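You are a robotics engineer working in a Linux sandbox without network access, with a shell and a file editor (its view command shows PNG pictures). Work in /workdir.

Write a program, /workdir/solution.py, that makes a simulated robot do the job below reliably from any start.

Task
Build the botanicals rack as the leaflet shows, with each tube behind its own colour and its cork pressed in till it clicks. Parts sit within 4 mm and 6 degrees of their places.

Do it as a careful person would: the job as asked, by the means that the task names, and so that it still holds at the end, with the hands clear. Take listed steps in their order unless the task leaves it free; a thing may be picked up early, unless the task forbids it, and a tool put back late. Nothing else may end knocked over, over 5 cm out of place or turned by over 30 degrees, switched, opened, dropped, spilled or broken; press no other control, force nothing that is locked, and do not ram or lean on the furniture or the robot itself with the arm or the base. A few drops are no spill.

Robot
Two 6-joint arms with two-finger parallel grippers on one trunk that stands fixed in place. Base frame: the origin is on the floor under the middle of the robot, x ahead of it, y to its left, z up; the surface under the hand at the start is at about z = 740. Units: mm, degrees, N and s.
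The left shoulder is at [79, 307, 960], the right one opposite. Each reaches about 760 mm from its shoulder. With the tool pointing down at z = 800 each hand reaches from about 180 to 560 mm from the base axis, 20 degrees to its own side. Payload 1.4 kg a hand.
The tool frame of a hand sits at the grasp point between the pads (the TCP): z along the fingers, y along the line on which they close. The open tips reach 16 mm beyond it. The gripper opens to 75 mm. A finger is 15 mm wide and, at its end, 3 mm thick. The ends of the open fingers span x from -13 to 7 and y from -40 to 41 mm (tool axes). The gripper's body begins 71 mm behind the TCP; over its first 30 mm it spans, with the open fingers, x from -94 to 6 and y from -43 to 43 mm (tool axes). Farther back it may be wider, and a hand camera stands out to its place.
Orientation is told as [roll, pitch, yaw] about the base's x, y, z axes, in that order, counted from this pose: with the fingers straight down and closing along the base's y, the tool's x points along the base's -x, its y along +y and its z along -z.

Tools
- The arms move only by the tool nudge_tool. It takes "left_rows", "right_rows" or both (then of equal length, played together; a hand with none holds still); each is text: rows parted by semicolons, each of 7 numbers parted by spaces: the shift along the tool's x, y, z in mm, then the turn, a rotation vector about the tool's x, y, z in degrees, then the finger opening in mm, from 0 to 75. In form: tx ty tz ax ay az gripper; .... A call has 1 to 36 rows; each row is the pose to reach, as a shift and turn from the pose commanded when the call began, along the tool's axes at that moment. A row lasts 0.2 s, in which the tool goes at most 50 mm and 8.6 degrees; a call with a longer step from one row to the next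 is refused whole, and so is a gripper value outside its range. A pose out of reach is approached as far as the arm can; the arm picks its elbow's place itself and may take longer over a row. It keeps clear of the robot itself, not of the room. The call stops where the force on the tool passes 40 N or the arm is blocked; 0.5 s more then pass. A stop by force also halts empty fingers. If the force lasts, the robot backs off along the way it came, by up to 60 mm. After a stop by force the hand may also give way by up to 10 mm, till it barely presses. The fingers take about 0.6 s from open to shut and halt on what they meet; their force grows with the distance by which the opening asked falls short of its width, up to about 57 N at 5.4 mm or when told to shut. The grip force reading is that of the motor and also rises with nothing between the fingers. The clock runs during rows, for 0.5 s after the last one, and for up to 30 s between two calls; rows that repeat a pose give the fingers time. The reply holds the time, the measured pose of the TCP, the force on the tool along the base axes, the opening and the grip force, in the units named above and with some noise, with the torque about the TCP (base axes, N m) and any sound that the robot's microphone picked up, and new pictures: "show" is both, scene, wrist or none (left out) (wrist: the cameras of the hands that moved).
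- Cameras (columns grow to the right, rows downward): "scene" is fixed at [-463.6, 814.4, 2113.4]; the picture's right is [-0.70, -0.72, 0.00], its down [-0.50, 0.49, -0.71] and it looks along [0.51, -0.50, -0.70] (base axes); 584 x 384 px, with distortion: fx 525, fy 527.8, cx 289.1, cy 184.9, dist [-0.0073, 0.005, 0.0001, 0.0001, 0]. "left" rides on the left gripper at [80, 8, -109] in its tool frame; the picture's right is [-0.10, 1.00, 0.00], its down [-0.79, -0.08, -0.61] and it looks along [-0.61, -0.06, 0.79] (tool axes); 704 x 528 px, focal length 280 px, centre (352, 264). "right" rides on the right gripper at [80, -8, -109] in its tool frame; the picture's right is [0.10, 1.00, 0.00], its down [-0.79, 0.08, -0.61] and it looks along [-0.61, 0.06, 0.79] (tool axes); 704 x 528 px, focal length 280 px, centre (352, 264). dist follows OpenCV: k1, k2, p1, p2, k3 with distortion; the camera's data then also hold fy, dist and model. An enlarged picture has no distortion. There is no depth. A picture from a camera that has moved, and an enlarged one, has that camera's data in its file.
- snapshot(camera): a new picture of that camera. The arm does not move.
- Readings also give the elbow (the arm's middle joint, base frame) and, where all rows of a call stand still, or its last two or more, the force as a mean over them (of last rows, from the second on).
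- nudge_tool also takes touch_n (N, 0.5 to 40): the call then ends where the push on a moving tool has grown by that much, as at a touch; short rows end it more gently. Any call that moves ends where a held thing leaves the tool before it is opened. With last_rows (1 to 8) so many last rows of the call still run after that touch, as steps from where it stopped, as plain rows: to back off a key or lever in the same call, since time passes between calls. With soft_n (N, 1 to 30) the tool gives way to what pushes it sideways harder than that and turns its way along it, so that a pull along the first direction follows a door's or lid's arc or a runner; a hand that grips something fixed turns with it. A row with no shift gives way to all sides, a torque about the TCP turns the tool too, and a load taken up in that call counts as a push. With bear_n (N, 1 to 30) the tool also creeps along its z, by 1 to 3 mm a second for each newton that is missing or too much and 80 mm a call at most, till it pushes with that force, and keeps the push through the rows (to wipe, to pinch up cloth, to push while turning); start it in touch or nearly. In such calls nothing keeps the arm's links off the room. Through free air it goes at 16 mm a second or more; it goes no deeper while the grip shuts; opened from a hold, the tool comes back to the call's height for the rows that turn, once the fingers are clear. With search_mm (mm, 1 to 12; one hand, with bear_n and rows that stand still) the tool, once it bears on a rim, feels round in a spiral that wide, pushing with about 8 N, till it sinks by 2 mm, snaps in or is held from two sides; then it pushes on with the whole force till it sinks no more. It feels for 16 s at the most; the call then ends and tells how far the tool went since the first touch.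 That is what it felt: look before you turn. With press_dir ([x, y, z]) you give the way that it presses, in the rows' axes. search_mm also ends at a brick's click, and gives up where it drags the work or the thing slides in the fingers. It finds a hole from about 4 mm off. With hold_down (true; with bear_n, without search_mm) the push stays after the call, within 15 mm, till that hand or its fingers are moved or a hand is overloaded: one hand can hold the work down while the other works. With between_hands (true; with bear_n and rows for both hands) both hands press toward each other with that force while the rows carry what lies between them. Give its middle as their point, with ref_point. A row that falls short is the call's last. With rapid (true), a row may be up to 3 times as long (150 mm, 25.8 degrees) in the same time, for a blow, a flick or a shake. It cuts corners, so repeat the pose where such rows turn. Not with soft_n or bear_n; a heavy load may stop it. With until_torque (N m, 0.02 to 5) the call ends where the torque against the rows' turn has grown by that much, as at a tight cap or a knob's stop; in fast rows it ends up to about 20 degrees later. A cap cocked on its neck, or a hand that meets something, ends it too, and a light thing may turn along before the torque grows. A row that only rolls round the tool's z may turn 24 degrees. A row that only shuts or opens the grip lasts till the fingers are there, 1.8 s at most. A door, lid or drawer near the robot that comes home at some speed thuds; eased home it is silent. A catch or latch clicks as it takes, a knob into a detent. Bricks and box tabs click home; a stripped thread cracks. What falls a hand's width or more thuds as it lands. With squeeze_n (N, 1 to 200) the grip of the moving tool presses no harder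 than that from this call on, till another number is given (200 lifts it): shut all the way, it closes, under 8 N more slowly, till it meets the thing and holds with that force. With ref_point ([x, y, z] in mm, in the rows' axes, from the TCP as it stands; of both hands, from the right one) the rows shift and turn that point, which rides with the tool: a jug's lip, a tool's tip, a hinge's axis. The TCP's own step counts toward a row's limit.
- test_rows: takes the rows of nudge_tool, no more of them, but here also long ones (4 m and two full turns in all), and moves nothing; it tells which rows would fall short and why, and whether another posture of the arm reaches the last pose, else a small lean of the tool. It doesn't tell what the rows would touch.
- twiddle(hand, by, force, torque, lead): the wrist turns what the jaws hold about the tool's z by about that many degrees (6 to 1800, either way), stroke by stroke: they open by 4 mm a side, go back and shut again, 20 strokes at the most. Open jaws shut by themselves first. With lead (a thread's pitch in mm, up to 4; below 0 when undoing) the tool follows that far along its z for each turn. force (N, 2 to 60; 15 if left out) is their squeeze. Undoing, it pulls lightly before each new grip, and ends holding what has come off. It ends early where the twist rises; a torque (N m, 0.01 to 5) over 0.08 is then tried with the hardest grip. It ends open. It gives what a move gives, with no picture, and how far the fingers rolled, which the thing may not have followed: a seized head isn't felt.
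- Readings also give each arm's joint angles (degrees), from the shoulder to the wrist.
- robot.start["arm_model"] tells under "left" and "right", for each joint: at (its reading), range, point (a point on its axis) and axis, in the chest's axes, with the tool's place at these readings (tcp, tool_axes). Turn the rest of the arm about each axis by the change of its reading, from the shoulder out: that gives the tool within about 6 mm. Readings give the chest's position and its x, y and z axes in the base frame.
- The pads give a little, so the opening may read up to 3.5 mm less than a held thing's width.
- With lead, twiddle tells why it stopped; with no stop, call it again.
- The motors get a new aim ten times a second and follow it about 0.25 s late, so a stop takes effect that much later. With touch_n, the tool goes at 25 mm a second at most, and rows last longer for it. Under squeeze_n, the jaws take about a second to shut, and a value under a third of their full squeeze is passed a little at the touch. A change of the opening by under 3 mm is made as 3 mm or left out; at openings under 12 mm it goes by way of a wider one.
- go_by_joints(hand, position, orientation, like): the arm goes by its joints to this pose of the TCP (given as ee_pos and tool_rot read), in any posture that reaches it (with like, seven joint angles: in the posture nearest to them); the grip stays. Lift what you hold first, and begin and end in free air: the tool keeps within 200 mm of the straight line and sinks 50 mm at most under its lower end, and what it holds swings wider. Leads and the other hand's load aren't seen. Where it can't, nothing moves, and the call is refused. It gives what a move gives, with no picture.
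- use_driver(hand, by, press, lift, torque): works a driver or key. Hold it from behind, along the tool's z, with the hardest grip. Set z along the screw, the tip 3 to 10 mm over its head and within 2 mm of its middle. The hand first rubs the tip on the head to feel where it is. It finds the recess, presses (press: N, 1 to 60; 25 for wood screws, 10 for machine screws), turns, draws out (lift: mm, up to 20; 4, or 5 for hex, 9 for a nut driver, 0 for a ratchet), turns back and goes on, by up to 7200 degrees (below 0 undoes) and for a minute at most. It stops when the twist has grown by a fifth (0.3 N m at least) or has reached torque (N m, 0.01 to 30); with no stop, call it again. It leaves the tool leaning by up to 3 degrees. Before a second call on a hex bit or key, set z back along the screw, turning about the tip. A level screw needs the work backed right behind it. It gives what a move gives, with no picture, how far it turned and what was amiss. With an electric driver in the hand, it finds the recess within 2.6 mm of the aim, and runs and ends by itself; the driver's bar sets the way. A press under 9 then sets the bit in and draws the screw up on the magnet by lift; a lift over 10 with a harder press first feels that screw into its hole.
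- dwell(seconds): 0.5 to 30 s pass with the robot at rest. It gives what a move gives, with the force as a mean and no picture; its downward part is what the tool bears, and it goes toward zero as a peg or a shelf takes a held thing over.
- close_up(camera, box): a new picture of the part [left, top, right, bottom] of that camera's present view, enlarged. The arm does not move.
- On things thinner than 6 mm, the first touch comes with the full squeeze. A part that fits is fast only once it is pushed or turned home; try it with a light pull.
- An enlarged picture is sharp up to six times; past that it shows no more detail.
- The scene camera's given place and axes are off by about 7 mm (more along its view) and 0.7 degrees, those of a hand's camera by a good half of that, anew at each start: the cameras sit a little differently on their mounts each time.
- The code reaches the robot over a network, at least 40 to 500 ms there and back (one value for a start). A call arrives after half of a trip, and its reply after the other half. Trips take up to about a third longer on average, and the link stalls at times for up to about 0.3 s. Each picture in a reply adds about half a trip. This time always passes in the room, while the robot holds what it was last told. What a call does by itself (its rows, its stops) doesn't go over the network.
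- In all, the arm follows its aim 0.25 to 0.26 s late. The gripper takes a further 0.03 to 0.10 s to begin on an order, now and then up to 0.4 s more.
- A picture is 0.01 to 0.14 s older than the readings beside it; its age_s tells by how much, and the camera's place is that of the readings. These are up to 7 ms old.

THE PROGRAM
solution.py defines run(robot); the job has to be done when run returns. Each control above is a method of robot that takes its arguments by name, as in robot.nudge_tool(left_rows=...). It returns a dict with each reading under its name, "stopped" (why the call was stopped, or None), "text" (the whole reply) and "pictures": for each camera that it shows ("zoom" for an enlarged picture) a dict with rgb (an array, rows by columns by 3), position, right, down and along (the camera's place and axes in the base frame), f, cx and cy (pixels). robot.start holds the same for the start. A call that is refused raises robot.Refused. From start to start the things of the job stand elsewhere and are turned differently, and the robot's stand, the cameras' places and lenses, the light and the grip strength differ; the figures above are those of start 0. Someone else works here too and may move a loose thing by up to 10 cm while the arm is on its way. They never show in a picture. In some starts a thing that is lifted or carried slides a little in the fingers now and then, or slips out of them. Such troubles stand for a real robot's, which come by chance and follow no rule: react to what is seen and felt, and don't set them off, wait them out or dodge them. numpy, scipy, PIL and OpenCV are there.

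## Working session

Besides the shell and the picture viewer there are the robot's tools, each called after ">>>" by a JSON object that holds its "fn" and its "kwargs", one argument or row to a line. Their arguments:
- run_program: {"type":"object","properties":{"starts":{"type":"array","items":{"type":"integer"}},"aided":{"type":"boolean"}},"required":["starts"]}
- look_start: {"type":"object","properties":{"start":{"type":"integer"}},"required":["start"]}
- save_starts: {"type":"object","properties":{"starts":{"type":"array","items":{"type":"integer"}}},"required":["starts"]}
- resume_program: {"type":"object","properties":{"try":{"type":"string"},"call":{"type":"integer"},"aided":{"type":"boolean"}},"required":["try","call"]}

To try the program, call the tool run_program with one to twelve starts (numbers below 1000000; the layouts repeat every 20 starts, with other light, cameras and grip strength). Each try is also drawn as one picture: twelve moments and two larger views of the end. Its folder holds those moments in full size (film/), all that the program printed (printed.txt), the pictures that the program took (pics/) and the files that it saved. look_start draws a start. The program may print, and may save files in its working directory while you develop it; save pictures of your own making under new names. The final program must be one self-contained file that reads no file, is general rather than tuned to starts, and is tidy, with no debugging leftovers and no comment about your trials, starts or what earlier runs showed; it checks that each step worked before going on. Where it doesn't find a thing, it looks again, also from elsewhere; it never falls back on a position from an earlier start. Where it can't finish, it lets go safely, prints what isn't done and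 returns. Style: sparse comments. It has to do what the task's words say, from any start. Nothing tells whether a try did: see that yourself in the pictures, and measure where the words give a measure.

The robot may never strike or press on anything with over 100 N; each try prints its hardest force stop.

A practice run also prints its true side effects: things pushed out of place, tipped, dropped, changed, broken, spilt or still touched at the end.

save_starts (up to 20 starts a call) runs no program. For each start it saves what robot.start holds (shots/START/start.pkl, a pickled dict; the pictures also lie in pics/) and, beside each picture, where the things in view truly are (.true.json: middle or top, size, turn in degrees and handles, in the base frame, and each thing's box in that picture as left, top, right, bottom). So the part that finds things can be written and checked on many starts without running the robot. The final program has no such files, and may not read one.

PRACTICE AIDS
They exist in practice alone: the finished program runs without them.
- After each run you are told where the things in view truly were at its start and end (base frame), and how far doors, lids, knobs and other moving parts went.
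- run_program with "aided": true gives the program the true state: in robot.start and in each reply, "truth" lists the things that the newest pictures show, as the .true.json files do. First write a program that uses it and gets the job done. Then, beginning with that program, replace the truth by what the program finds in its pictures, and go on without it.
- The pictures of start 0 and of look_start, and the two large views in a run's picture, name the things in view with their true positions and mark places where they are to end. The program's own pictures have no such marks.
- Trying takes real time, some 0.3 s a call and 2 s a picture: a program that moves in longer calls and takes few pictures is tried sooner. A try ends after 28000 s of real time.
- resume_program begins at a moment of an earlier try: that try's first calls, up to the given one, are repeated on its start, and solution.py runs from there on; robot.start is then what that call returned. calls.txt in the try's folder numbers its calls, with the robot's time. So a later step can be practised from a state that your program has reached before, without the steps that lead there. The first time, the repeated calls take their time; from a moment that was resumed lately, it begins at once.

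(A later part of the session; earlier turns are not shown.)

```bash
cd /workdir; ls dev runs; wc -l dev/*.py; cat dev/build.sh; cat dev/p1_geom.py dev/p2_see.py
```

```text
dev:
build.sh
dbg.py
e1.py
e2.py
e3.py
e4.py
explib.py
fing.pkl
fing2.pkl
fingfit.py
kdata.pkl
kin.py
l.sh
lib.py
mont.py
off.py
old_p7.py
p1_geom.py
p2_see.py
p3_things.py
p4_robot.py
p5_scene.py
p6_plan.py
p7_job.py
v.py
x10.py
x5.py
x6.py
x7.py
x8.py
x9.py

runs:
002_start5
003_start5
004_start1
005_start1
006_start0
006_start18
006_start2
006_start3
006_start6
006_start7
007_start0
007_start3
008_start0
008_start2
008_start3
008_start6
009_start20
009_start21
009_start22
009_start23
009_start24
009_start25
009_start26
009_start27
009_start28
009_start29
010_start1
011_start1
012_start1
012_start4
013_start1
013_start3
014_start3
015_start1
015_start3
    49 dev/dbg.py
    21 dev/e1.py
    33 dev/e2.py
    20 dev/e3.py
    10 dev/e4.py
    24 dev/explib.py
    59 dev/fingfit.py
    47 dev/kin.py
    69 dev/lib.py
     8 dev/mont.py
    46 dev/off.py
   236 dev/old_p7.py
   172 dev/p1_geom.py
   383 dev/p2_see.py
   142 dev/p3_things.py
   199 dev/p4_robot.py
   117 dev/p5_scene.py
   113 dev/p6_plan.py
   339 dev/p7_job.py
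     7 dev/v.py
    21 dev/x10.py
    40 dev/x5.py
    21 dev/x6.py
    15 dev/x7.py
    16 dev/x8.py
    24 dev/x9.py
  2231 total
#!/bin/bash
cd /workdir; cat dev/p[1-9]_*.py $(for f in "$@"; do echo dev/$f.py; done) > solution.py; python3 -m py_compile solution.py && wc -l solution.py
"""Builds the botanicals rack: sides, rail, tubes, corks, pestle."""
import copy
import functools
import itertools

import cv2
import numpy as np
from scipy.optimize import linear_sum_assignment
from scipy.spatial.transform import Rotation

TABLE = 740.0
HANDS = ("left", "right")
SIGN = {"left": 1, "right": -1}
UP = np.array([0.0, 0.0, 1.0])
DOWNWARD = np.diag([-1.0, 1.0, -1.0])
DEG = np.pi / 180
norm = np.linalg.norm


# ---------------------------------------------------------------- geometry

def cross(a, b):
    return np.array([a[1] * b[2] - a[2] * b[1], a[2] * b[0] - a[0] * b[2], a[0] * b[1] - a[1] * b[0]])


def exp_rot(v):
    return cv2.Rodrigues(np.asarray(v, float).reshape(3, 1))[0]


def log_rot(R):
    return Rotation.from_matrix(R).as_rotvec()


def rot_y(degrees):
    return exp_rot([0, degrees * DEG, 0])


def rot_z(degrees):
    return exp_rot([0, 0, degrees * DEG])


def frame(R=None, p=(0, 0, 0)):
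    T = np.eye(4)
    T[:3, 3] = p
    if R is not None:
        T[:3, :3] = R
    return T


def shift(x=0.0, y=0.0, z=0.0):
    return frame(None, (x, y, z))


def inv(T):
    return frame(T[:3, :3].T, -T[:3, :3].T @ T[:3, 3])


def apply(T, points):
    return np.asarray(points, float) @ T[:3, :3].T + T[:3, 3]


def step_frame(x):
    return frame(exp_rot(x[:3]), x[3:6])


def frame_step(T):
    return np.r_[log_rot(T[:3, :3]), T[:3, 3]]


def adjoint(T):
    """Carries a small step (turn, shift) from T's own axes to its parent's."""
    R, A = T[:3, :3], np.zeros((6, 6))
    A[:3, :3] = A[3:, 3:] = R
    A[3:, :3] = np.cross(T[:3, 3], R.T).T
    return A


def standing(x, y, yaw, z=TABLE):
    return frame(rot_z(yaw), (x, y, z))


def yaw_of(T):
    return np.degrees(np.arctan2(T[1, 0], T[0, 0]))


def lean_of(T):
    return np.degrees(np.arccos(np.clip(T[2, 2], -1, 1)))


def wrap(angle, period=360):
    return (angle + period / 2) % period - period / 2


def unit(v):
    return v / (norm(v, axis=-1, keepdims=True) + 1e-12)


def tool_pose(p, yaw=0.0, tilt=0.0):
    """Fingers down, leaning by tilt so that they point along the heading yaw."""
    return frame(rot_z(yaw) @ rot_y(-tilt) @ DOWNWARD, p)


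def between(A, B, t):
    turn = log_rot(A[:3, :3].T @ B[:3, :3])
    return frame(A[:3, :3] @ exp_rot(turn * t), A[:3, 3] + t * (B[:3, 3] - A[:3, 3]))


def orthonormal(M):
    u, _, vt = np.linalg.svd(M)
    return u @ vt


def spread(turn, move):
    """Information matrix of a pose known to so many degrees and millimetres."""
    return np.diag(1 / np.r_[np.ones(3) * turn * DEG, np.ones(3) * move] ** 2)


def angle_about(axis, u, v):
    u, v = u - axis * (axis @ u), v - axis * (axis @ v)
    return np.arctan2(axis @ cross(u, v), u @ v)


def screw(point, axis, turn):
    R = exp_rot(axis * turn)
    return frame(R, point - R @ point)


class Chain:
    """Kinematics of one arm, from the robot's own arm model."""
    JOINTS = [0, 1, 3, 4, 5, 6]

    def __init__(self, start, hand):
        model = start["arm_model"][hand]
        chest = frame(np.array(start["chest axes"]).T, start["chest position"])
        self.at = np.array(model["at"])[self.JOINTS]
        self.range = np.array(model["range"])[self.JOINTS]
        self.points = P = apply(chest, np.array(model["point"])[self.JOINTS])
        self.axes = A = unit(np.array(model["axis"])[self.JOINTS] @ chest[:3, :3].T)
        self.home = frame(orthonormal(chest[:3, :3] @ np.array(model["tool_axes"]).T),
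                          apply(chest, model["tcp"]))
        self.wrist = P[5] + A[5] * (A[5] @ (P[4] - P[5]))

    def forward(self, q):
        """The tool's pose, and each joint's point and axis."""
        T, points, axes = np.eye(4), [], []
        for point, axis, turn in zip(self.points, self.axes, (q - self.at) * DEG):
            points.append(apply(T, point))
            axes.append(T[:3, :3] @ axis)
            T = T @ screw(point, axis, turn)
        return T @ self.home, np.array(points), np.array(axes)

    def solve(self, T):
        """Joint angles for a pose, and the degrees left to the nearest limit (below 0: out of reach)."""
        P, A, M = self.points, self.axes, T @ inv(self.home)
        swing = angle_about(A[0], self.wrist - P[0], apply(M, self.wrist) - P[0])
        M = screw(P[0], A[0], -swing) @ M
        pitch = angle_about(A[1], A[5], M[:3, :3] @ A[5])
        R = exp_rot(A[1] * pitch)
        upper, fore = P[2] - P[1], P[3] - P[2]
        span = apply(M, self.wrist) - R @ (self.wrist - P[3]) - P[1]
        cos = (span @ span - upper @ upper - fore @ fore) / (2 * norm(upper) * norm(fore))
        bent = angle_about(A[1], upper, fore)
        elbow = np.sign(bent) * np.arccos(np.clip(cos, -1, 1)) - bent
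        shoulder = angle_about(A[1], upper + exp_rot(A[1] * elbow) @ fore, span)
        R = R.T @ M[:3, :3]
        lean = angle_about(A[4], A[5], R @ A[5])
        roll = angle_about(A[5], A[4], exp_rot(-A[4] * lean) @ R @ A[4])
        turns = [swing, shoulder, elbow, pitch - shoulder - elbow, lean, roll]
        q = self.at + np.degrees(turns)
        q[[3, 5]] = wrap(q[[3, 5]])
        room = np.minimum(q - self.range[:, 0], self.range[:, 1] - q) - [0, 0, 12, 0, 25, 0]
        return q, room.min() - 50 * max(cos - 1, 0)


# ------------------------------------------------- pictures and edge fitting
# An edge sample is a row: point, direction, outward direction, kind of contrast.

ANY, DARK, LIGHT, WARM = range(4)
COLOURS = {
    "slate": lambda v, r, g: (-0.4 - v, 0.1 - r - g, r + 0.35, g + 0.45),
    "wood": lambda v, r, g: (2 * r + 0.3 * np.clip(v, -1.2, 0) - 0.225, g - 0.02, (1.05 - g) / 2),
    "vivid": lambda v, r, g: (np.hypot(r, 0.7 * g) - 0.28,),
    "blue": lambda v, r, g: (-0.38 - g, -0.05 - r),
    "brown": lambda v, r, g: (r - 0.08, g - 0.3, 0.95 - g),
    "pink": lambda v, r, g: (r - 0.2, -0.05 - g),
    "yellow": lambda v, r, g: (g - 0.85, r + 0.2, 0.25 - r),
    "green": lambda v, r, g: (-0.22 - r, g - 0.15),
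    "white": lambda v, r, g: (v + 0.7, -0.06 - r - g, r + 0.3, g + 0.35),
}


class View:
    """A hand camera's picture; cam is the best guess of where it was taken."""

    def __init__(self, picture, hand, q, tool, width):
        self.rgb = picture["rgb"].astype(np.float32)
        self.f = picture["f"]
        self.centre = np.array([picture["cx"], picture["cy"]]) - 0.5
        self.size = np.array(self.rgb.shape[1::-1])
        self.hand, self.q, self.tool, self.width = hand, q, tool, width
        self.cam = self.mount = self.free = None
        self.grey = self.rgb @ np.float32([0.35, 0.5, 0.15])
        soft = np.log(cv2.GaussianBlur(self.rgb, (0, 0), 0.9) + 4)
        self.tones = soft @ np.float32([[0.35, 1, 0], [0.5, -1, 1], [0.15, 0, -1]])
        self.warm = self.tones[..., 1] + self.tones[..., 2]
        self.table, self.maps = None, {}

    def pixels(self, X):
        return X[..., :2] / np.maximum(X[..., 2:], 1) * self.f + self.centre

    def project(self, points):
        return self.pixels(apply(inv(self.cam), points))

    def on_level(self, uv, z):
        ray = self.cam[:3, :3] @ np.r_[(np.asarray(uv) - self.centre) / self.f, 1]
        return self.cam[:3, 3] + ray * (z - self.cam[2, 3]) / min(ray[2], -1e-3)

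    def set_mount(self, mount):
        """Also marks the pixels that the gripper hides."""
        self.mount = mount
        hidden = np.zeros(self.rgb.shape[:2], np.uint8)
        for part in gripper_parts(self.width, SIGN[self.hand]):
            uv = np.clip(self.pixels(apply(inv(mount), part)), -9000, 9000)
            cv2.fillConvexPoly(hidden, cv2.convexHull(np.int32(uv.round())), 1)
        grow = 2 * int(self.f / 200) + 3
        self.free = 1 - cv2.dilate(hidden, np.ones((grow, grow), np.uint8)).astype(np.float32)

    def table_tone(self):
        """Brightness, red over green and green over blue (logarithms) of the bare table."""
        uv, seen = self.level(TABLE, np.array([230.0, -420.0]), (55, 140), 6)
        tones = sample(self.tones, uv)[seen > 0.9]
        if len(tones) < 60:
            tones = self.tones.reshape(-1, 3)[::50]
        low, high = np.percentile(tones[:, 0], [45, 85])
        return np.median(tones[(tones[:, 0] >= low) & (tones[:, 0] <= high)], 0)

    def colour(self, name):
        """How well each pixel fits a colour, from -1 to 1, judged against the table."""
        if name not in self.maps:
            if self.table is None:
                self.table = self.table_tone()
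            fit = np.min(COLOURS[name](*np.moveaxis(self.tones - self.table, -1, 0)), axis=0)
            self.maps[name] = np.clip(fit * 10, -1, 1).astype(np.float32)
        return self.maps[name]

    def level(self, z, corner, shape, step):
        """Pixels of a level grid at height z, and where that grid is in sight."""
        grid = np.moveaxis(np.indices(shape), 0, -1) * step + corner
        X = apply(inv(self.cam), np.dstack([grid, np.full(shape, z)]))
        uv = self.pixels(X)
        return uv, sample(self.free, uv) * (X[..., 2] > 20)


def sample(image, uv):
    if not uv.size:
        return np.zeros(uv.shape[:-1] + image.shape[2:])
    flat = np.clip(uv, -9999, 9999).astype(np.float32)
    flat = flat.reshape(-1, flat.shape[-2] if flat.ndim > 2 else 1, 2)
    out = cv2.remap(image, flat[..., 0], flat[..., 1], cv2.INTER_LINEAR)
    return out.reshape(uv.shape[:-1] + image.shape[2:])


def box_corners(xs, ys, zs):
    return np.array(list(itertools.product(xs, ys, zs)), float)


def gripper_parts(width, sign):
    """Convex pieces of the gripper in the tool's axes."""
    tip = [[6, 0, 16], [-5, 0, 16], [6, 3.3, 13], [6, 7.5, -12], [6, 0, -12], [-29, 0, -12]]
    root = [[6, 7.5, -12], [6, 0, -12], [-29, 0, -12], [-62, 0, -48], [6, 24, -50],
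            [6, 25, -66], [6, 0, -66], [-62, 25, -66]]
    parts = [(np.array(piece) + [0, width / 2, 0]) * [1, side, 1]
             for side in (-1, 1) for piece in (tip, root)]
    parts.append(box_corners((4, -90), (sign * (width / 2 - 40), sign * (width / 2 + 25)), (-58, -72)))
    parts.append(box_corners((-4, -90), (-44, 44), (-62, -100)))
    return parts


def line(a, b, out, kind, pitch=4.0, margin=1.5):
    a, b = np.array(a, float), np.array(b, float)
    length = norm(b - a)
    n = max(1, int((length - 2 * margin) / pitch + 0.5))
    along = margin + (np.arange(n) + 0.5) / n * (length - 2 * margin)
    rest = np.r_[(b - a) / length, out, kind]
    return np.c_[a + along[:, None] * rest[:3], np.tile(rest, (n, 1))]


def moved(T, rows):
    return np.c_[apply(T, rows[:, :3]), rows[:, 3:6] @ T[:3, :3].T, rows[:, 6:9] @ T[:3, :3].T, rows[:, 9]]


def rectangle(x, y, z, hx, hy, kind, pitch=4.0):
    return np.vstack(
        [line((x + s * hx, y - hy, z), (x + s * hx, y + hy, z), (s, 0, 0), kind, pitch) for s in (-1, 1)]
        + [line((x - hx, y + s * hy, z), (x + hx, y + s * hy, z), (0, s, 0), kind, pitch) for s in (-1, 1)])


def arc(x, y, z, r, kind, start=0.0, end=2 * np.pi, n=16, rise=0.0):
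    a = start + (np.arange(n) + 0.5) / n * (end - start)
    c, s, o = np.cos(a), np.sin(a), np.zeros(n)
    return np.c_[x + r * c, y + r * s, z + o, -s, c, o, c, s, rise + o, kind + o]


def rounded(rows, eye, radius):
    """Moves outline samples of sharp edges to where an edge of this radius shows."""
    across = unit(np.cross(rows[:, 3:6], rows[:, :3] - eye))
    across *= np.sign((across * rows[:, 6:9]).sum(1, keepdims=True))
    rows[:, :3] += radius * (across - rows[:, 6:9])
    return rows


def box_edges(low, high, eye, kind, inner=None, pitch=4.0, radius=0.0):
    """Outline of a box seen from eye; with inner, also the edges between seen faces."""
    ends, rows = (np.array(low, float), np.array(high, float)), [np.zeros((0, 10))]
    for i, j, si, sj in itertools.product(range(3), range(3), (0, 1), (0, 1)):
        if i >= j:
            continue
        seen = [(eye[k] - ends[s][k]) * (2 * s - 1) > 0 for k, s in ((i, si), (j, sj))]
        if not any(seen) or (all(seen) and inner is None):
            continue
        a, b, out = ends[0].copy(), ends[1].copy(), np.zeros(3)
        a[i] = b[i] = ends[si][i]
        a[j] = b[j] = ends[sj][j]
        out[i], out[j] = 2 * si - 1, 2 * sj - 1
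        if all(seen):
            rows.append(line(a - 0.3 * radius * out, b - 0.3 * radius * out, out, inner, pitch))
        else:
            rows.append(rounded(line(a, b, out, kind, pitch), eye, radius))
    return np.vstack(rows)


def facing(r, eye):
    """The span of angles over which an upright cylinder of radius r faces the eye."""
    heading, half = np.arctan2(eye[1], eye[0]), np.arccos(min(r / norm(eye[:2]), 1))
    return heading - half, heading + half


def flanks(r, low, high, eye, kind, pitch=3.0, r_high=None):
    """The two straight outlines of an upright cylinder or cone."""
    r_high = r if r_high is None else r_high
    level = r + (r_high - r) * (eye[2] - low) / (high - low)
    if norm(eye[:2]) < abs(level) + 2:
        return np.zeros((0, 10))
    outs = [np.array([np.cos(a), np.sin(a), 0]) for a in facing(level, eye)]
    return np.vstack([line(r * o + low * UP, r_high * o + high * UP, o, kind, pitch, 0.5) for o in outs])


def rim(r, z, eye, kind, near, rise, n=10):
    """The near or far part of a cylinder's rim; rise tells whether the cylinder ends upward there."""
    a, b = facing(r, eye)
    a, b = (a, b) if near else (b, a + 2 * np.pi)
    rows = arc(0, 0, z, r, kind, a, b, max(1, round(n * (b - a) / np.pi)), rise)
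    if near == (rise * (eye[2] - z) > 0):
        rows[:, 6:9] = rise * UP
    return rows


def hides(solids, eye, points):
    """Which points lie behind any of the solids (pose, low, high, round) seen from eye."""
    hidden = np.zeros(len(points), bool)
    for T, low, high, is_round in solids:
        o = apply(inv(T), eye)
        d = apply(inv(T), points) - o + 1e-9
        t0, t1 = (np.array(low) - o) / d, (np.array(high) - o) / d
        enter, leave = np.minimum(t0, t1).max(1), np.maximum(t0, t1).min(1)
        if is_round:
            a, b = (d[:, :2] ** 2).sum(1), d[:, :2] @ o[:2]
            gap = b * b - a * (o[:2] @ o[:2] - high[0] ** 2)
            root = np.sqrt(np.maximum(gap, 0))
            enter = np.maximum(enter, (-b - root) / a)
            leave = np.where(gap > 0, np.minimum(leave, (root - b) / a), -1)
        hidden |= (enter < leave) & (leave > 0) & (enter < 1 - 0.7 / norm(d, axis=1))
    return hidden


def find_edges(view, uv, along, out, kinds, reach):
    """Offset along out (pixels) and clearness of the best edge near each sample."""
    step = max(0.5, reach / 16)
    s = np.arange(-int(reach / step) - 4, int(reach / step) + 5) * step
    spots = uv[:, None] + s[None, :, None] * out[:, None]
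    offsets = np.array([-2, -1, 0, 1, 2]) * max(0.8, view.f / 500)
    grey, warm = (sum(sample(image, spots + k * along[:, None]) for k in offsets) / 5
                  for image in (view.grey, view.warm))

    def slope(p):
        return (p[:, 4:] + 2 * p[:, 3:-1] - 2 * p[:, 1:-3] - p[:, :-4]) / 4

    dg, dw, level = slope(grey), slope(warm), (grey[:, 4:] + grey[:, :-4]) / 2 + 25
    s, kinds = s[2:-2], kinds[:, None]
    sharp = np.select([kinds == DARK, kinds == LIGHT, kinds == WARM],
                      [dg / level, -dg / level, abs(dg) / level * 0.6 - dw * 0.8],
                      np.hypot(dg / level, dw * 0.6))
    peak = (sharp[:, 1:-1] >= sharp[:, :-2]) & (sharp[:, 1:-1] >= sharp[:, 2:])
    score = np.sqrt(np.clip(sharp[:, 1:-1], 0, None)) * np.exp(-0.5 * (s[1:-1] / reach) ** 2) * peak
    i, rows = score.argmax(1) + 1, np.arange(len(uv))
    tied = np.where((kinds == DARK) | (kinds == LIGHT), sharp * level / level[rows, i][:, None], sharp)
    a, b, c = tied[rows, i - 1], tied[rows, i], tied[rows, i + 1]
    offset = s[i] + step * np.clip((a - c) / np.minimum(2 * (a - 2 * b + c), -1e-6), -1.5, 1.5)
    return offset, np.clip((b - 0.015) / 0.05, 0, 1) * (score.max(1) > 0)


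def in_sight(view, T, edges, solids):
    """The samples of a thing at pose T that show, with their pixels and directions."""
    to_cam = inv(view.cam) @ T
    X = apply(to_cam, edges[:, :3])
    uv = view.pixels(X)
    along = unit(view.pixels(apply(to_cam, edges[:, :3] + 0.2 * edges[:, 3:6])) - uv)
    out = along[:, ::-1] * [1, -1]
    outward = view.pixels(apply(to_cam, edges[:, :3] + 0.2 * edges[:, 6:9])) - uv
    out *= np.where((out * outward).sum(1) < 0, -1, 1)[:, None]
    keep = (X[:, 2] > 15) & ((uv > 5) & (uv < view.size - 6)).all(1)
    if view.free is not None:
        for side in (-2, 2):
            keep &= sample(view.free, uv + side * out) > 0.5
    keep &= ~hides(solids, view.cam[:3, 3], apply(T, edges[:, :3]))
    return edges[keep], uv[keep], along[keep], out[keep]


def edge_matches(view, T, edges, solids, reach):
    """Pairs the samples of a thing at pose T with edges in the picture."""
    edges, uv, along, out = in_sight(view, T, edges, solids)
    if not len(edges):
        return edges[:, :3], uv, out, np.zeros(0)
    offset, clear = find_edges(view, uv, along, out, edges[:, 9], reach)
    return edges[:, :3], uv + offset[:, None] * out, out, clear


def snap(views, T, edges_of, steps, solids, grain):
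    """Tries a grid of steps, grain millimetres apart, and keeps the one whose outline stands out most."""
    score = -1e-3 * norm(steps - np.eye(4), axis=(1, 2))
    for view in views:
        edges, uv, _, out = in_sight(view, T, edges_of(apply(inv(T), view.cam[:3, 3])), solids)
        if len(edges) < 8:
            continue
        edges, out = edges[::1 + len(edges) // 120], out[::1 + len(edges) // 120]
        to_cam = inv(view.cam) @ T @ steps
        X = edges[:, :3] @ to_cam[:, :3, :3].transpose(0, 2, 1) + to_cam[:, None, :3, 3]
        uv, across = view.pixels(X), out * np.maximum(0.6 * grain * view.f / np.maximum(X[..., 2:], 30), 1.5)
        change = sample(view.tones, uv + across) - sample(view.tones, uv - across)
        light, warm, kinds = change[..., 0], change[..., 1] + change[..., 2], edges[:, 9]
        sharp = np.select([kinds == DARK, kinds == LIGHT, kinds == WARM],
                          [light, -light, 0.3 * abs(light) - warm], 0.4 * norm(change, axis=-1))
        seen = sample(view.free, uv + across) * sample(view.free, uv - across)
        score += (np.tanh(sharp / 0.3) * seen).sum(1)
    return T @ steps[score.argmax()]


def step_grid(*ranges):
    """All steps from six lists: turns about x, y, z (degrees), shifts along them."""
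    return np.array([step_frame(np.r_[np.array(x[:3]) * DEG, x[3:]]) for x in itertools.product(*ranges)])


class Fit:
    """A fitted pose: info is what the pictures alone tell, good the share of edges met."""

    def __init__(self, T, info, good, count, strength):
        self.T, self.info, self.good, self.count, self.strength = T, info, good, count, strength


def fit_pose(views, T, edges_of, prior, reaches=(6, 3, 2), solids=(), anchor=None):
    """Moves a thing's pose until its edges lie on those in the views."""
    anchor = T if anchor is None else anchor
    for reach in reaches:
        matches = []
        for view in views:
            zoom = view.f / 280
            edges = edges_of(apply(inv(T), view.cam[:3, 3]))
            matches.append((view, zoom ** 0.5) + edge_matches(
                view, T, edges, solids, reach * zoom ** (1 if reach > 2 else 0.6)))
        for scale in (reach / 2, reach / 3, reach / 5, reach / 5):
            info, pull, met, count, strength = np.zeros((6, 6)), np.zeros(6), 0.0, 0, 0.0
            for view, coarse, P, target, out, clear in matches:
                to_cam = inv(view.cam) @ T
                X = apply(to_cam, P)
                miss = ((view.pixels(X) - target) * out).sum(1) / coarse
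                G = np.c_[out, -(out * X[:, :2]).sum(1) / X[:, 2]] * view.f / X[:, 2:] / coarse
                G = G @ to_cam[:3, :3]
                jac = np.c_[np.cross(P, G), G]
                weight = clear / (1 + (miss / scale) ** 2) ** 1.5 / (2.5 * scale) ** 2
                info += jac.T @ (jac * weight[:, None])
                pull += jac.T @ (weight * miss)
                met += ((abs(miss) < 0.9) & (clear > 0.2)).sum()
                count += len(P)
                strength += clear @ np.exp(-miss ** 2)
            T = T @ step_frame(-np.linalg.solve(info + prior, pull + prior @ frame_step(inv(anchor) @ T)))
    return Fit(T, info, met / max(count, 1), count, strength / max(count, 1))


def search(views, probes, low, high, step, yaws, count=3, apart=25):
    """Best (score, pose) places for a thing, told by probes (colour, point, weight)."""
    pad = int(max(norm(p[:2]) for _, p, _ in probes) / step) + 2
    shape = np.int32((np.array(high) - low) / step) + 1
    levels = {}
    for name, z in {(name, p[2]) for name, p, _ in probes}:
        total, votes = 0, 0
        for view in views:
            uv, seen = view.level(TABLE + z, np.array(low) - pad * step, tuple(shape + 2 * pad), step)
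            total, votes = total + sample(view.colour(name), uv) * seen, votes + seen
        levels[name, z] = total / np.maximum(votes, 1)
    scores = np.zeros((len(yaws), *shape), np.float32)
    for score, yaw in zip(scores, yaws):
        cells = np.int32(np.round(apply(frame(rot_z(yaw)), [p for _, p, _ in probes]) / step)) + pad
        for (name, p, weight), (i, j, _) in zip(probes, cells):
            score += weight * levels[name, p[2]][i:i + shape[0], j:j + shape[1]]
    best, turn = cv2.GaussianBlur(scores.max(0), (0, 0), 0.7), scores.argmax(0)
    found = []
    for _ in range(count):
        i, j = np.unravel_index(best.argmax(), best.shape)
        found.append((best[i, j] / sum(abs(w) for _, _, w in probes),
                      standing(low[0] + i * step, low[1] + j * step, yaws[turn[i, j]])))
        cv2.circle(best, (int(j), int(i)), int(apart / step), -1e3, -1)
    return found


def probes_at(name, weight, xs, ys, zs):
    return [(name, tuple(p), weight) for p in box_corners(xs, ys, zs)]


# ------------------------------------------------------ the camera's mount

FINGER_OUTLINE = (
    (-1, -1, [[6.07, -3.28, 11.87], [5.99, -5.07, 2.0], [6.18, -7.51, -12.47], [6.21, -19.4, -41.1]]),
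    (-1, 1, [[9.13, -0.66, 14.13], [-4.3, -0.22, 15.53], [-17.85, -0.36, 1.24], [-37.33, -1.68, -20.17]]),
    (1, 1, [[5.91, 3.03, 11.82], [5.94, 6.9, -9.99], [6.16, 7.48, -13.09], [6.12, 13.92, -28.36],
            [5.99, 22.12, -47.59]]),
    (1, -1, [[4.49, 0.03, 15.63], [-5.03, -0.07, 15.44], [-17.83, -0.1, 0.69], [-30.99, 0.83, -13.56],
             [-39.91, 1.43, -23.57]]))


def finger_edges(width, hand):
    rows = []
    for side, out, corners in FINGER_OUTLINE:
        corners = (np.array(corners) + [0, side * width / 2, 0]) * [1, SIGN[hand], 1]
        rows += [line(a, b, (0, out * SIGN[hand], 0), DARK, 3, 0.5) for a, b in zip(corners, corners[1:])]
    return np.vstack(rows)


def fit_mount(views, nominal):
    """The camera's pose in the tool's axes, from the open fingers' outline."""
    edges = finger_edges(np.mean([v.width for v in views]), views[0].hand)
    shifts = box_corners(np.arange(-11, 12), np.arange(-11, 12), np.arange(-22, 23, 2))
    X = apply(inv(nominal), edges[:, :3])
    score = 0
    for view in views:
        uv = view.pixels(X)
        along = unit(view.pixels(apply(inv(nominal), edges[:, :3] + edges[:, 3:6])) - uv)
        out = along[:, ::-1] * [1, -1]
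        out *= 2 * np.sign(out[:, :1] * edges[:, 7:8])
        light = np.log(cv2.GaussianBlur(view.grey, (0, 0), 1.2) + 10)
        uv = view.pixels(X - shifts[:, None])
        score = score + np.clip(sample(light, uv + out) - sample(light, uv - out), -0.3, 0.6).mean(1)
    guess = nominal @ shift(*shifts[score.argmax()])
    for view in views:
        view.cam, view.free = np.eye(4), None
    return inv(fit_pose(views, inv(guess), lambda eye: edges, spread(0.25, 8), (3, 2, 2)).T)
```

```bash
cd /workdir; cat dev/p3_things.py dev/p4_robot.py
```

```text
# ------------------------------------------------------------- the parts
# Each part's own frame stands in the middle of its underside.

BASE_TOP, SLOT_X, SHOULDER = 24.0, 140.0, 77.0
SLOT_FLOOR, HOLE_FLOOR = 10.0, 10.0
HOLES = np.array([-105.0, -63.0, -21.0, 21.0, 63.0, 105.0])
LABELS = ("blue", "brown", "pink", "yellow", "green", "white")
BLOCK_PLACES = box_corners((-55, 0, 55), (-30, 30), [5])
BAND = (93.0, 109.0)
BASE_MARKS = np.vstack(
    [rectangle(0, -35, BASE_TOP + 0.2, 126, 11, LIGHT)]
    + [rectangle(s * SLOT_X, 0, BASE_TOP, 7.65, 25.7, DARK, 3) for s in (-1, 1)]
    + [arc(x, 0, BASE_TOP, 13.5, DARK) for x in HOLES])
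RAIL_MARKS = np.vstack(
    [rectangle(s * SLOT_X, 0, 12, 7.75, 11.6, ANY, 3) for s in (-1, 1)]
    + [arc(x, 0, 12, 13.5, ANY) for x in HOLES])


def block_of(x, y, low, high):
    return (-x, -y, low), (x, y, high), False


def rod(r, low, high):
    return (-r, -r, low), (r, r, high), True


def unhidden(edges, eye, solid):
    return edges[~hides([(np.eye(4), *solid)], eye, edges[:, :3])]


def base_edges(eye):
    return np.vstack([box_edges((-160, -50, 0), (160, 50, BASE_TOP), eye, DARK), BASE_MARKS])


def rail_edges(eye):
    return np.vstack([box_edges((-160, -25, 0), (160, 25, 12), eye, WARM, radius=0.3), RAIL_MARKS])


def block_edges(eye):
    return box_edges((-85, -56, 0), (85, 56, 36), eye, WARM)


def side_edges(eye):
    body = box_edges((-7, -25, 0), (7, 25, SHOULDER), eye, WARM, ANY, 3, 1.2)
    body = body[(abs(body[:, 1]) > 12) | (body[:, 2] < SHOULDER - 2)]
    tenon = box_edges((-7, -11.1, SHOULDER), (7, 11.1, 92), eye, ANY, ANY, 3, 1.2)
    return np.vstack([unhidden(body, eye, block_of(7, 11.1, SHOULDER, 92)), tenon[tenon[:, 2] > SHOULDER + 1.5]])


def cork_edges(eye):
    stem = np.vstack([flanks(9.8, 1, 11, eye, WARM, 2), rim(9.8, 0.5, eye, WARM, True, -1)])
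    return np.vstack([unhidden(stem, eye, rod(13.5, 11, 26)), flanks(13.5, 11, 24, eye, WARM, 2),
                      rim(13.5, 11, eye, ANY, True, -1), rim(13.5, 24.1, eye, ANY, True, 1),
                      rim(12.3, 26, eye, WARM, False, 1, 14)])


def band_edges(eye):
    return np.vstack([flanks(12.75, *BAND, eye, ANY, 2), rim(12.75, BAND[0], eye, ANY, True, -1, 18),
                      rim(12.75, BAND[1], eye, LIGHT, True, 1, 22), rim(12.75, BAND[1], eye, ANY, False, 1, 22)])


def tube_edges(eye):
    """The glass hardly shows: the band and the contents stand for the tube."""
    contents = np.vstack([flanks(10.8, 3, BAND[0], eye, ANY, 6), rim(10.8, 1.8, eye, ANY, True, -1, 30)])
    return np.vstack([band_edges(eye), unhidden(contents, eye, rod(12.75, *BAND))])


def pestle_edges(eye):
    return np.vstack([flanks(12.2, 9, 100, eye, ANY, 4), flanks(12.2, 100, 124, eye, ANY, r_high=13),
                      rim(10.8, 0, eye, ANY, True, -1, 22), rim(11, 133, eye, ANY, False, 1, 18)])


def leaflet_edges(eye):
    return np.vstack([line((-210, 0, 0), (210, 0, 0), (0, -1, 0), ANY, 6)]
                     + [line((s * 210, 0, 0), (s * 210, 96, 265), (s, 0, 0), ANY, 6) for s in (-1, 1)])


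def ring(name, weight, r, z, n=6):
    return [(name, (r * np.cos(a), r * np.sin(a), z), weight) for a in np.arange(n) * 2 * np.pi / n]


class Kind:
    """What one sort of part looks like. Its look repeats every period degrees (0: round)."""

    def __init__(self, name, edges, solids, probes, period, turn_step=0, sure=1.1):
        self.name, self.edges, self.solids, self.probes = name, edges, solids, probes
        self.period, self.sure = period, sure
        self.yaws = np.arange(0, period, turn_step) if period else [0]
        self.corners = np.vstack([box_corners(*zip(low, high)) for low, high, _ in solids])
        self.height = self.corners[:, 2].max()
        self.apart = 22 if self.corners[:, 0].max() < 50 else 60
        turns = np.arange(-3, 4) * turn_step / 2.5 if period else [0]
        self.steps = step_grid([0], [0], turns, np.arange(-12, 13, 3), np.arange(-12, 13, 3), [0])


BASE = Kind("base", base_edges, [block_of(160, 50, 0, BASE_TOP)],
            [p for name, x in zip(LABELS, HOLES) for p in probes_at(name, 1, (x - 8, x + 8), (-39, -31), [BASE_TOP])]
            + probes_at("slate", 0.6, np.linspace(-145, 145, 7), (-12, 15, 38), [BASE_TOP])
            + probes_at("slate", -0.6, np.linspace(-120, 120, 4), (-75, 75), [0]), 360, 3)
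RAIL = Kind("rail", rail_edges, [block_of(160, 25, 0, 12)],
            probes_at("wood", 1, np.linspace(-152, 152, 9), (-19, 19), [12])
            + probes_at("wood", -1, np.linspace(-150, 150, 7), (-42, 42), [6])
            + probes_at("wood", -2, (-176, 176), (-12, 12), [6]), 180, 3, 1.4)
BLOCK = Kind("block", block_edges, [block_of(85, 56, 0, 36)],
             probes_at("wood", 1, (-78, -27, 27, 78), (-49, 0, 49), [36])
             + probes_at("vivid", 1, (-78, -27, 27, 78), (-49, 49), [36])
             + probes_at("vivid", 1.5, (-55, 0, 55), (-30, 30), (70, 106))
             + probes_at("wood", -1, np.linspace(-70, 70, 3), (-85, 85), [18])
             + probes_at("wood", -1, (-112, 112), (-35, 0, 35), [18]), 180, 5, 1.0)
SIDE = Kind("side", side_edges, [block_of(7, 25, 0, SHOULDER), block_of(7, 11.1, SHOULDER, 92)],
            probes_at("wood", 1, [0], (-20, 0, 20), (6, 40, 72)) + probes_at("wood", 2, [0], [0], [88])
            + probes_at("wood", -0.4, (-24, 24), (-12, 12), (6, 72))
            + probes_at("wood", -0.4, [0], (-42, 42), (6, 72)), 180, 15, 1.2)
CORK = Kind("cork", cork_edges, [rod(9.8, 0, 11), rod(13.5, 11, 26)],
            ring("wood", 1, 8, 22) + ring("wood", -0.75, 26, 16, 8), 0, 0, 1.3)
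TUBE = Kind("tube", tube_edges, [rod(12.7, 0, 125)], [], 0)
PESTLE = Kind("pestle", pestle_edges, [rod(12.2, 0, 100), rod(13, 100, 137)], [], 0)
LEAFLET = Kind("leaflet", leaflet_edges,
               [((-210, 0.36 * z, z), (210, 193 - 0.36 * z, z + 22), False) for z in range(0, 264, 22)],
               [p for z in (8, 50, 130) for p in probes_at("white", 1, np.linspace(-195, 195, 7), [0.36 * z], [z])]
               + probes_at("white", -1.5, np.linspace(-195, 195, 7), [-14], [0])
               + probes_at("white", -2, (-228, 228), (10, 30), [0]), 360, 3, 0.9)
LEAFLET.yaws = np.arange(-130, -49, 3)
AREA = np.array([190.0, -580.0]), np.array([680.0, 500.0])
ON_TABLE = np.diag(1 / np.r_[0.5 * DEG, 0.5 * DEG, 10 * DEG, 15, 15, 3] ** 2)


def fit_standing(view, kind, T, solids=(), prior=ON_TABLE):
    """Finds a thing that stands within about 12 mm of T."""
    T = snap([view], T, kind.edges, kind.steps, solids, 3)
    return fit_pose([view], T, kind.edges, prior, (6, 4, 3, 2, 2), solids)


def search_base(view, solids=()):
    best = None
    for _, T in search([view], BASE.probes, (220, -300), (680, 260), 4, BASE.yaws, 2):
        fit = fit_pose([view], T, base_edges, spread(4, 20), (14, 10, 7, 5, 3, 2, 2), solids)
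        if best is None or fit.good * fit.count > best.good * best.count:
            best = fit
    return best


# ------------------------------------------------------------- the arms

class Trouble(Exception):
    """A step did not work."""


class Calibration:
    """Where the arms truly are against their readings, learned from things on the table.

    Per arm: joint offsets, joint gains, a step of the whole arm, a shift of the tool.
    The last three states are the base's x, y and yaw, which tie both arms together."""
    SIGMA = np.r_[0.8, 1.2, 1.2, 2.5, 2.5, 2.5, [0.3] * 6, 0.4, 0.8, 0.2, 7, 7, 7, 2, 2, 3]
    USUAL = np.array([0, 20, 90, 60, 90, 0])
    PIVOT = shift(400, 0, TABLE)
    WOBBLE = np.linalg.inv(spread(0.22, 0.9))

    def __init__(self, start):
        self.chains = {hand: Chain(start, hand) for hand in HANDS}
        self.span = {"left": slice(0, 21), "right": slice(21, 42)}
        self.x = np.zeros(45)
        self.P = np.diag(np.r_[self.SIGMA, self.SIGMA, 300, 300, 300] ** 2)

    def actual(self, hand, q, x=None):
        x = (self.x if x is None else x)[self.span[hand]]
        T = self.chains[hand].forward(q + x[:6] + x[6:12] * (q - self.USUAL) / 30)[0]
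        whole = self.PIVOT @ step_frame(np.r_[x[12:15] * DEG, x[15:18]]) @ inv(self.PIVOT)
        return whole @ T @ shift(*x[18:])

    def reading(self, hand, T):
        """What the arm reads when its tool truly is at T."""
        chain, guess = self.chains[hand], T
        for _ in range(2):
            q = chain.solve(guess)[0]
            guess = chain.forward(q)[0] @ inv(self.actual(hand, q)) @ T
        return guess

    def forget_base(self, T):
        self.x[42:] = T[0, 3], T[1, 3], yaw_of(T)
        self.P[42:], self.P[:, 42:] = 0, 0
        self.P[42:, 42:] = np.eye(3) * 300 ** 2

    def learn(self, view, fit, is_base=False):
        """Takes in a thing that stands on the table; False if it does not agree."""
        held = inv(view.cam @ inv(view.mount)) @ fit.T
        rows = list(range(6)) if is_base else [0, 1, 5]

        def miss(x):
            T = self.actual(view.hand, view.q, x) @ held
            level = standing(*x[42:]) if is_base else standing(T[0, 3], T[1, 3], yaw_of(T))
            return frame_step(inv(level) @ T)[rows]

        carry = adjoint(inv(held))
        noise = carry @ self.WOBBLE @ carry.T + 4 * np.linalg.inv(fit.info + spread(30, 100))
        x = self.x
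        for _ in range(2):
            error = miss(x)
            H = np.zeros((len(rows), 45))
            for i in np.r_[self.span[view.hand], 42:45]:
                H[:, i] = (miss(x + 0.01 * np.eye(45)[i]) - error) / 0.01
            error = error + H @ (self.x - x)
            weight = np.linalg.inv(H @ self.P @ H.T + noise[np.ix_(rows, rows)])
            gain = self.P @ H.T @ weight
            x = self.x - gain @ error
        if error @ weight @ error > 10 * len(rows):
            return False
        self.x, self.P = x, self.P - gain @ H @ self.P
        self.P = (self.P + self.P.T) / 2
        return True


def camera_pose(picture):
    axes = np.array([picture["right"], picture["down"], picture["along"]], float).T
    return frame(orthonormal(axes), picture["position"])


class Link:
    """The robot's controls and its latest readings."""

    def __init__(self, robot):
        self.robot, self.reply = robot, robot.start

    def call(self, name, **arguments):
        try:
            reply = getattr(self.robot, name)(**arguments)
        except self.robot.Refused as refusal:
            raise Trouble(f"the robot refused {name}: {refusal}")
        if "left_ee_pos" in reply:
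            self.reply = reply
        return reply


class Arm:
    """One arm with its camera. Poses given to it and told by it are true ones."""
    PLAY = 0.11

    def __init__(self, link, calibration, hand):
        self.link, self.calibration, self.hand = link, calibration, hand
        self.chain = calibration.chains[hand]
        self.reading = self.told()
        self.q = self.chain.solve(self.reading)[0]
        self.axes = self.reading[:3, :3]
        self.opening, self.slack, self.hold = 75.0, 0.0, None
        self.mount = self.nominal = inv(self.reading) @ camera_pose(link.reply["pictures"][hand])

    def get(self, name):
        return np.array(self.link.reply[f"{self.hand}_{name}"], float)

    def told(self):
        R = Rotation.from_euler("xyz", self.get("tool_rot"), degrees=True).as_matrix()
        return frame(R @ DOWNWARD, self.get("ee_pos"))

    def note(self, reading):
        """Takes in a reading. The arm follows its first motor only beyond that joint's play."""
        q = self.chain.solve(reading)[0]
        self.slack = np.clip(self.q[0] - q[0], -self.PLAY, self.PLAY)
        q[0] += self.slack
        self.reading, self.q = reading, q

    def pose(self):
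        return self.calibration.actual(self.hand, self.q)

    def width(self):
        return float(self.get("gripper_width"))

    def room(self, T):
        return self.chain.solve(T)[1]

    def aim(self, T):
        """The reading at which the tool arrives at T from where it is."""
        reading = self.calibration.reading(self.hand, T)
        swing = self.chain.solve(reading)[0][0] - self.q[0]
        slack = self.slack if abs(swing) < 0.05 else -np.sign(swing) * self.PLAY
        return screw(self.chain.points[0], self.chain.axes[0], -slack * DEG) @ reading

    def play(self, poses, **options):
        """Runs rows through these readings; the arm's present sag is carried along."""
        now, axes = self.reading, self.axes
        sag = now[:3, :3].T @ axes
        rows = [np.r_[axes.T @ (T[:3, 3] - now[:3, 3]), log_rot(axes.T @ T[:3, :3] @ sag) / DEG, self.opening]
                for T in poses]
        text = "; ".join(" ".join(f"{value:.3f}" for value in row) for row in rows)
        reply = self.link.call("nudge_tool", **{f"{self.hand}_rows": text}, **options)
        self.note(self.told())
        self.axes = (self.reading if reply["stopped"] else poses[-1])[:3, :3] @ sag
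        return reply

    def move(self, T, pace=30.0, rest=0, **options):
        """Goes to T on a straight line, pace millimetres a row at the most."""
        A, B = self.reading, self.aim(T)
        step = frame_step(inv(A) @ B)
        length = max(norm(step[3:]) / pace, norm(step[:3]) / DEG / min(6.5, pace / 3))
        ease = min(length, 2)
        n = int(np.ceil(length + ease)) or 1
        speed = np.minimum(np.minimum(np.arange(n) + 0.5, n - 0.5 - np.arange(n)), max(ease, 0.5))
        poses = [between(A, B, t) for t in np.cumsum(speed) / speed.sum()] + [B] * rest
        reply = self.play(poses[:36], **options)
        return self.move(T, pace, rest, **options) if len(poses) > 36 and not reply["stopped"] else reply

    def nudge(self, way, pace=10.0):
        return self.move(shift(*way) @ self.pose(), pace)

    def grip(self, opening):
        self.opening = float(opening)
        return self.play([self.reading] * 2)

    def settle(self, T, within=1.0, turned=0.6, tries=4):
        """Corrects the pose until the readings agree with it."""
        for attempt in range(tries + 1):
            step = frame_step(inv(self.pose()) @ T)
            square = norm(step[:3]) < turned * DEG
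            if square and norm(step[3:]) < within:
                return True
            if attempt < tries:
                self.move(frame(self.pose()[:3, :3], T[:3, 3]) if square else T, pace=15)
        return False

    def place_view(self, view):
        view.set_mount(self.mount)
        view.cam = self.calibration.actual(self.hand, view.q) @ self.mount
        return view

    def view_of(self, picture):
        self.note(camera_pose(picture) @ inv(self.nominal))
        return self.place_view(View(picture, self.hand, self.q, self.reading, self.width()))

    def look(self):
        return self.view_of(self.link.call("snapshot", camera=self.hand)["pictures"][self.hand])

    def look_closely(self, points, border=14):
        """An enlarged picture of the part of the view that holds these points."""
        X = apply(inv(self.pose() @ self.mount), points)
        uv = np.clip(X[:, :2] / np.maximum(X[:, 2:], 20) * 280 + [352, 264], 0, [704, 528])
        half = np.clip(((uv.max(0) - uv.min(0)) / 2 + border) @ np.diag([1, 4 / 3]), 80, 352).max()
        half = np.array([4, 3]) * int(half / 4)
        middle = np.int32(np.clip((uv.max(0) + uv.min(0)) / 2, half, [704, 528] - half))
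        box = [int(v) for v in np.r_[middle - half, middle + half]]
        return self.view_of(self.link.call("close_up", camera=self.hand, box=box)["pictures"]["zoom"])
```

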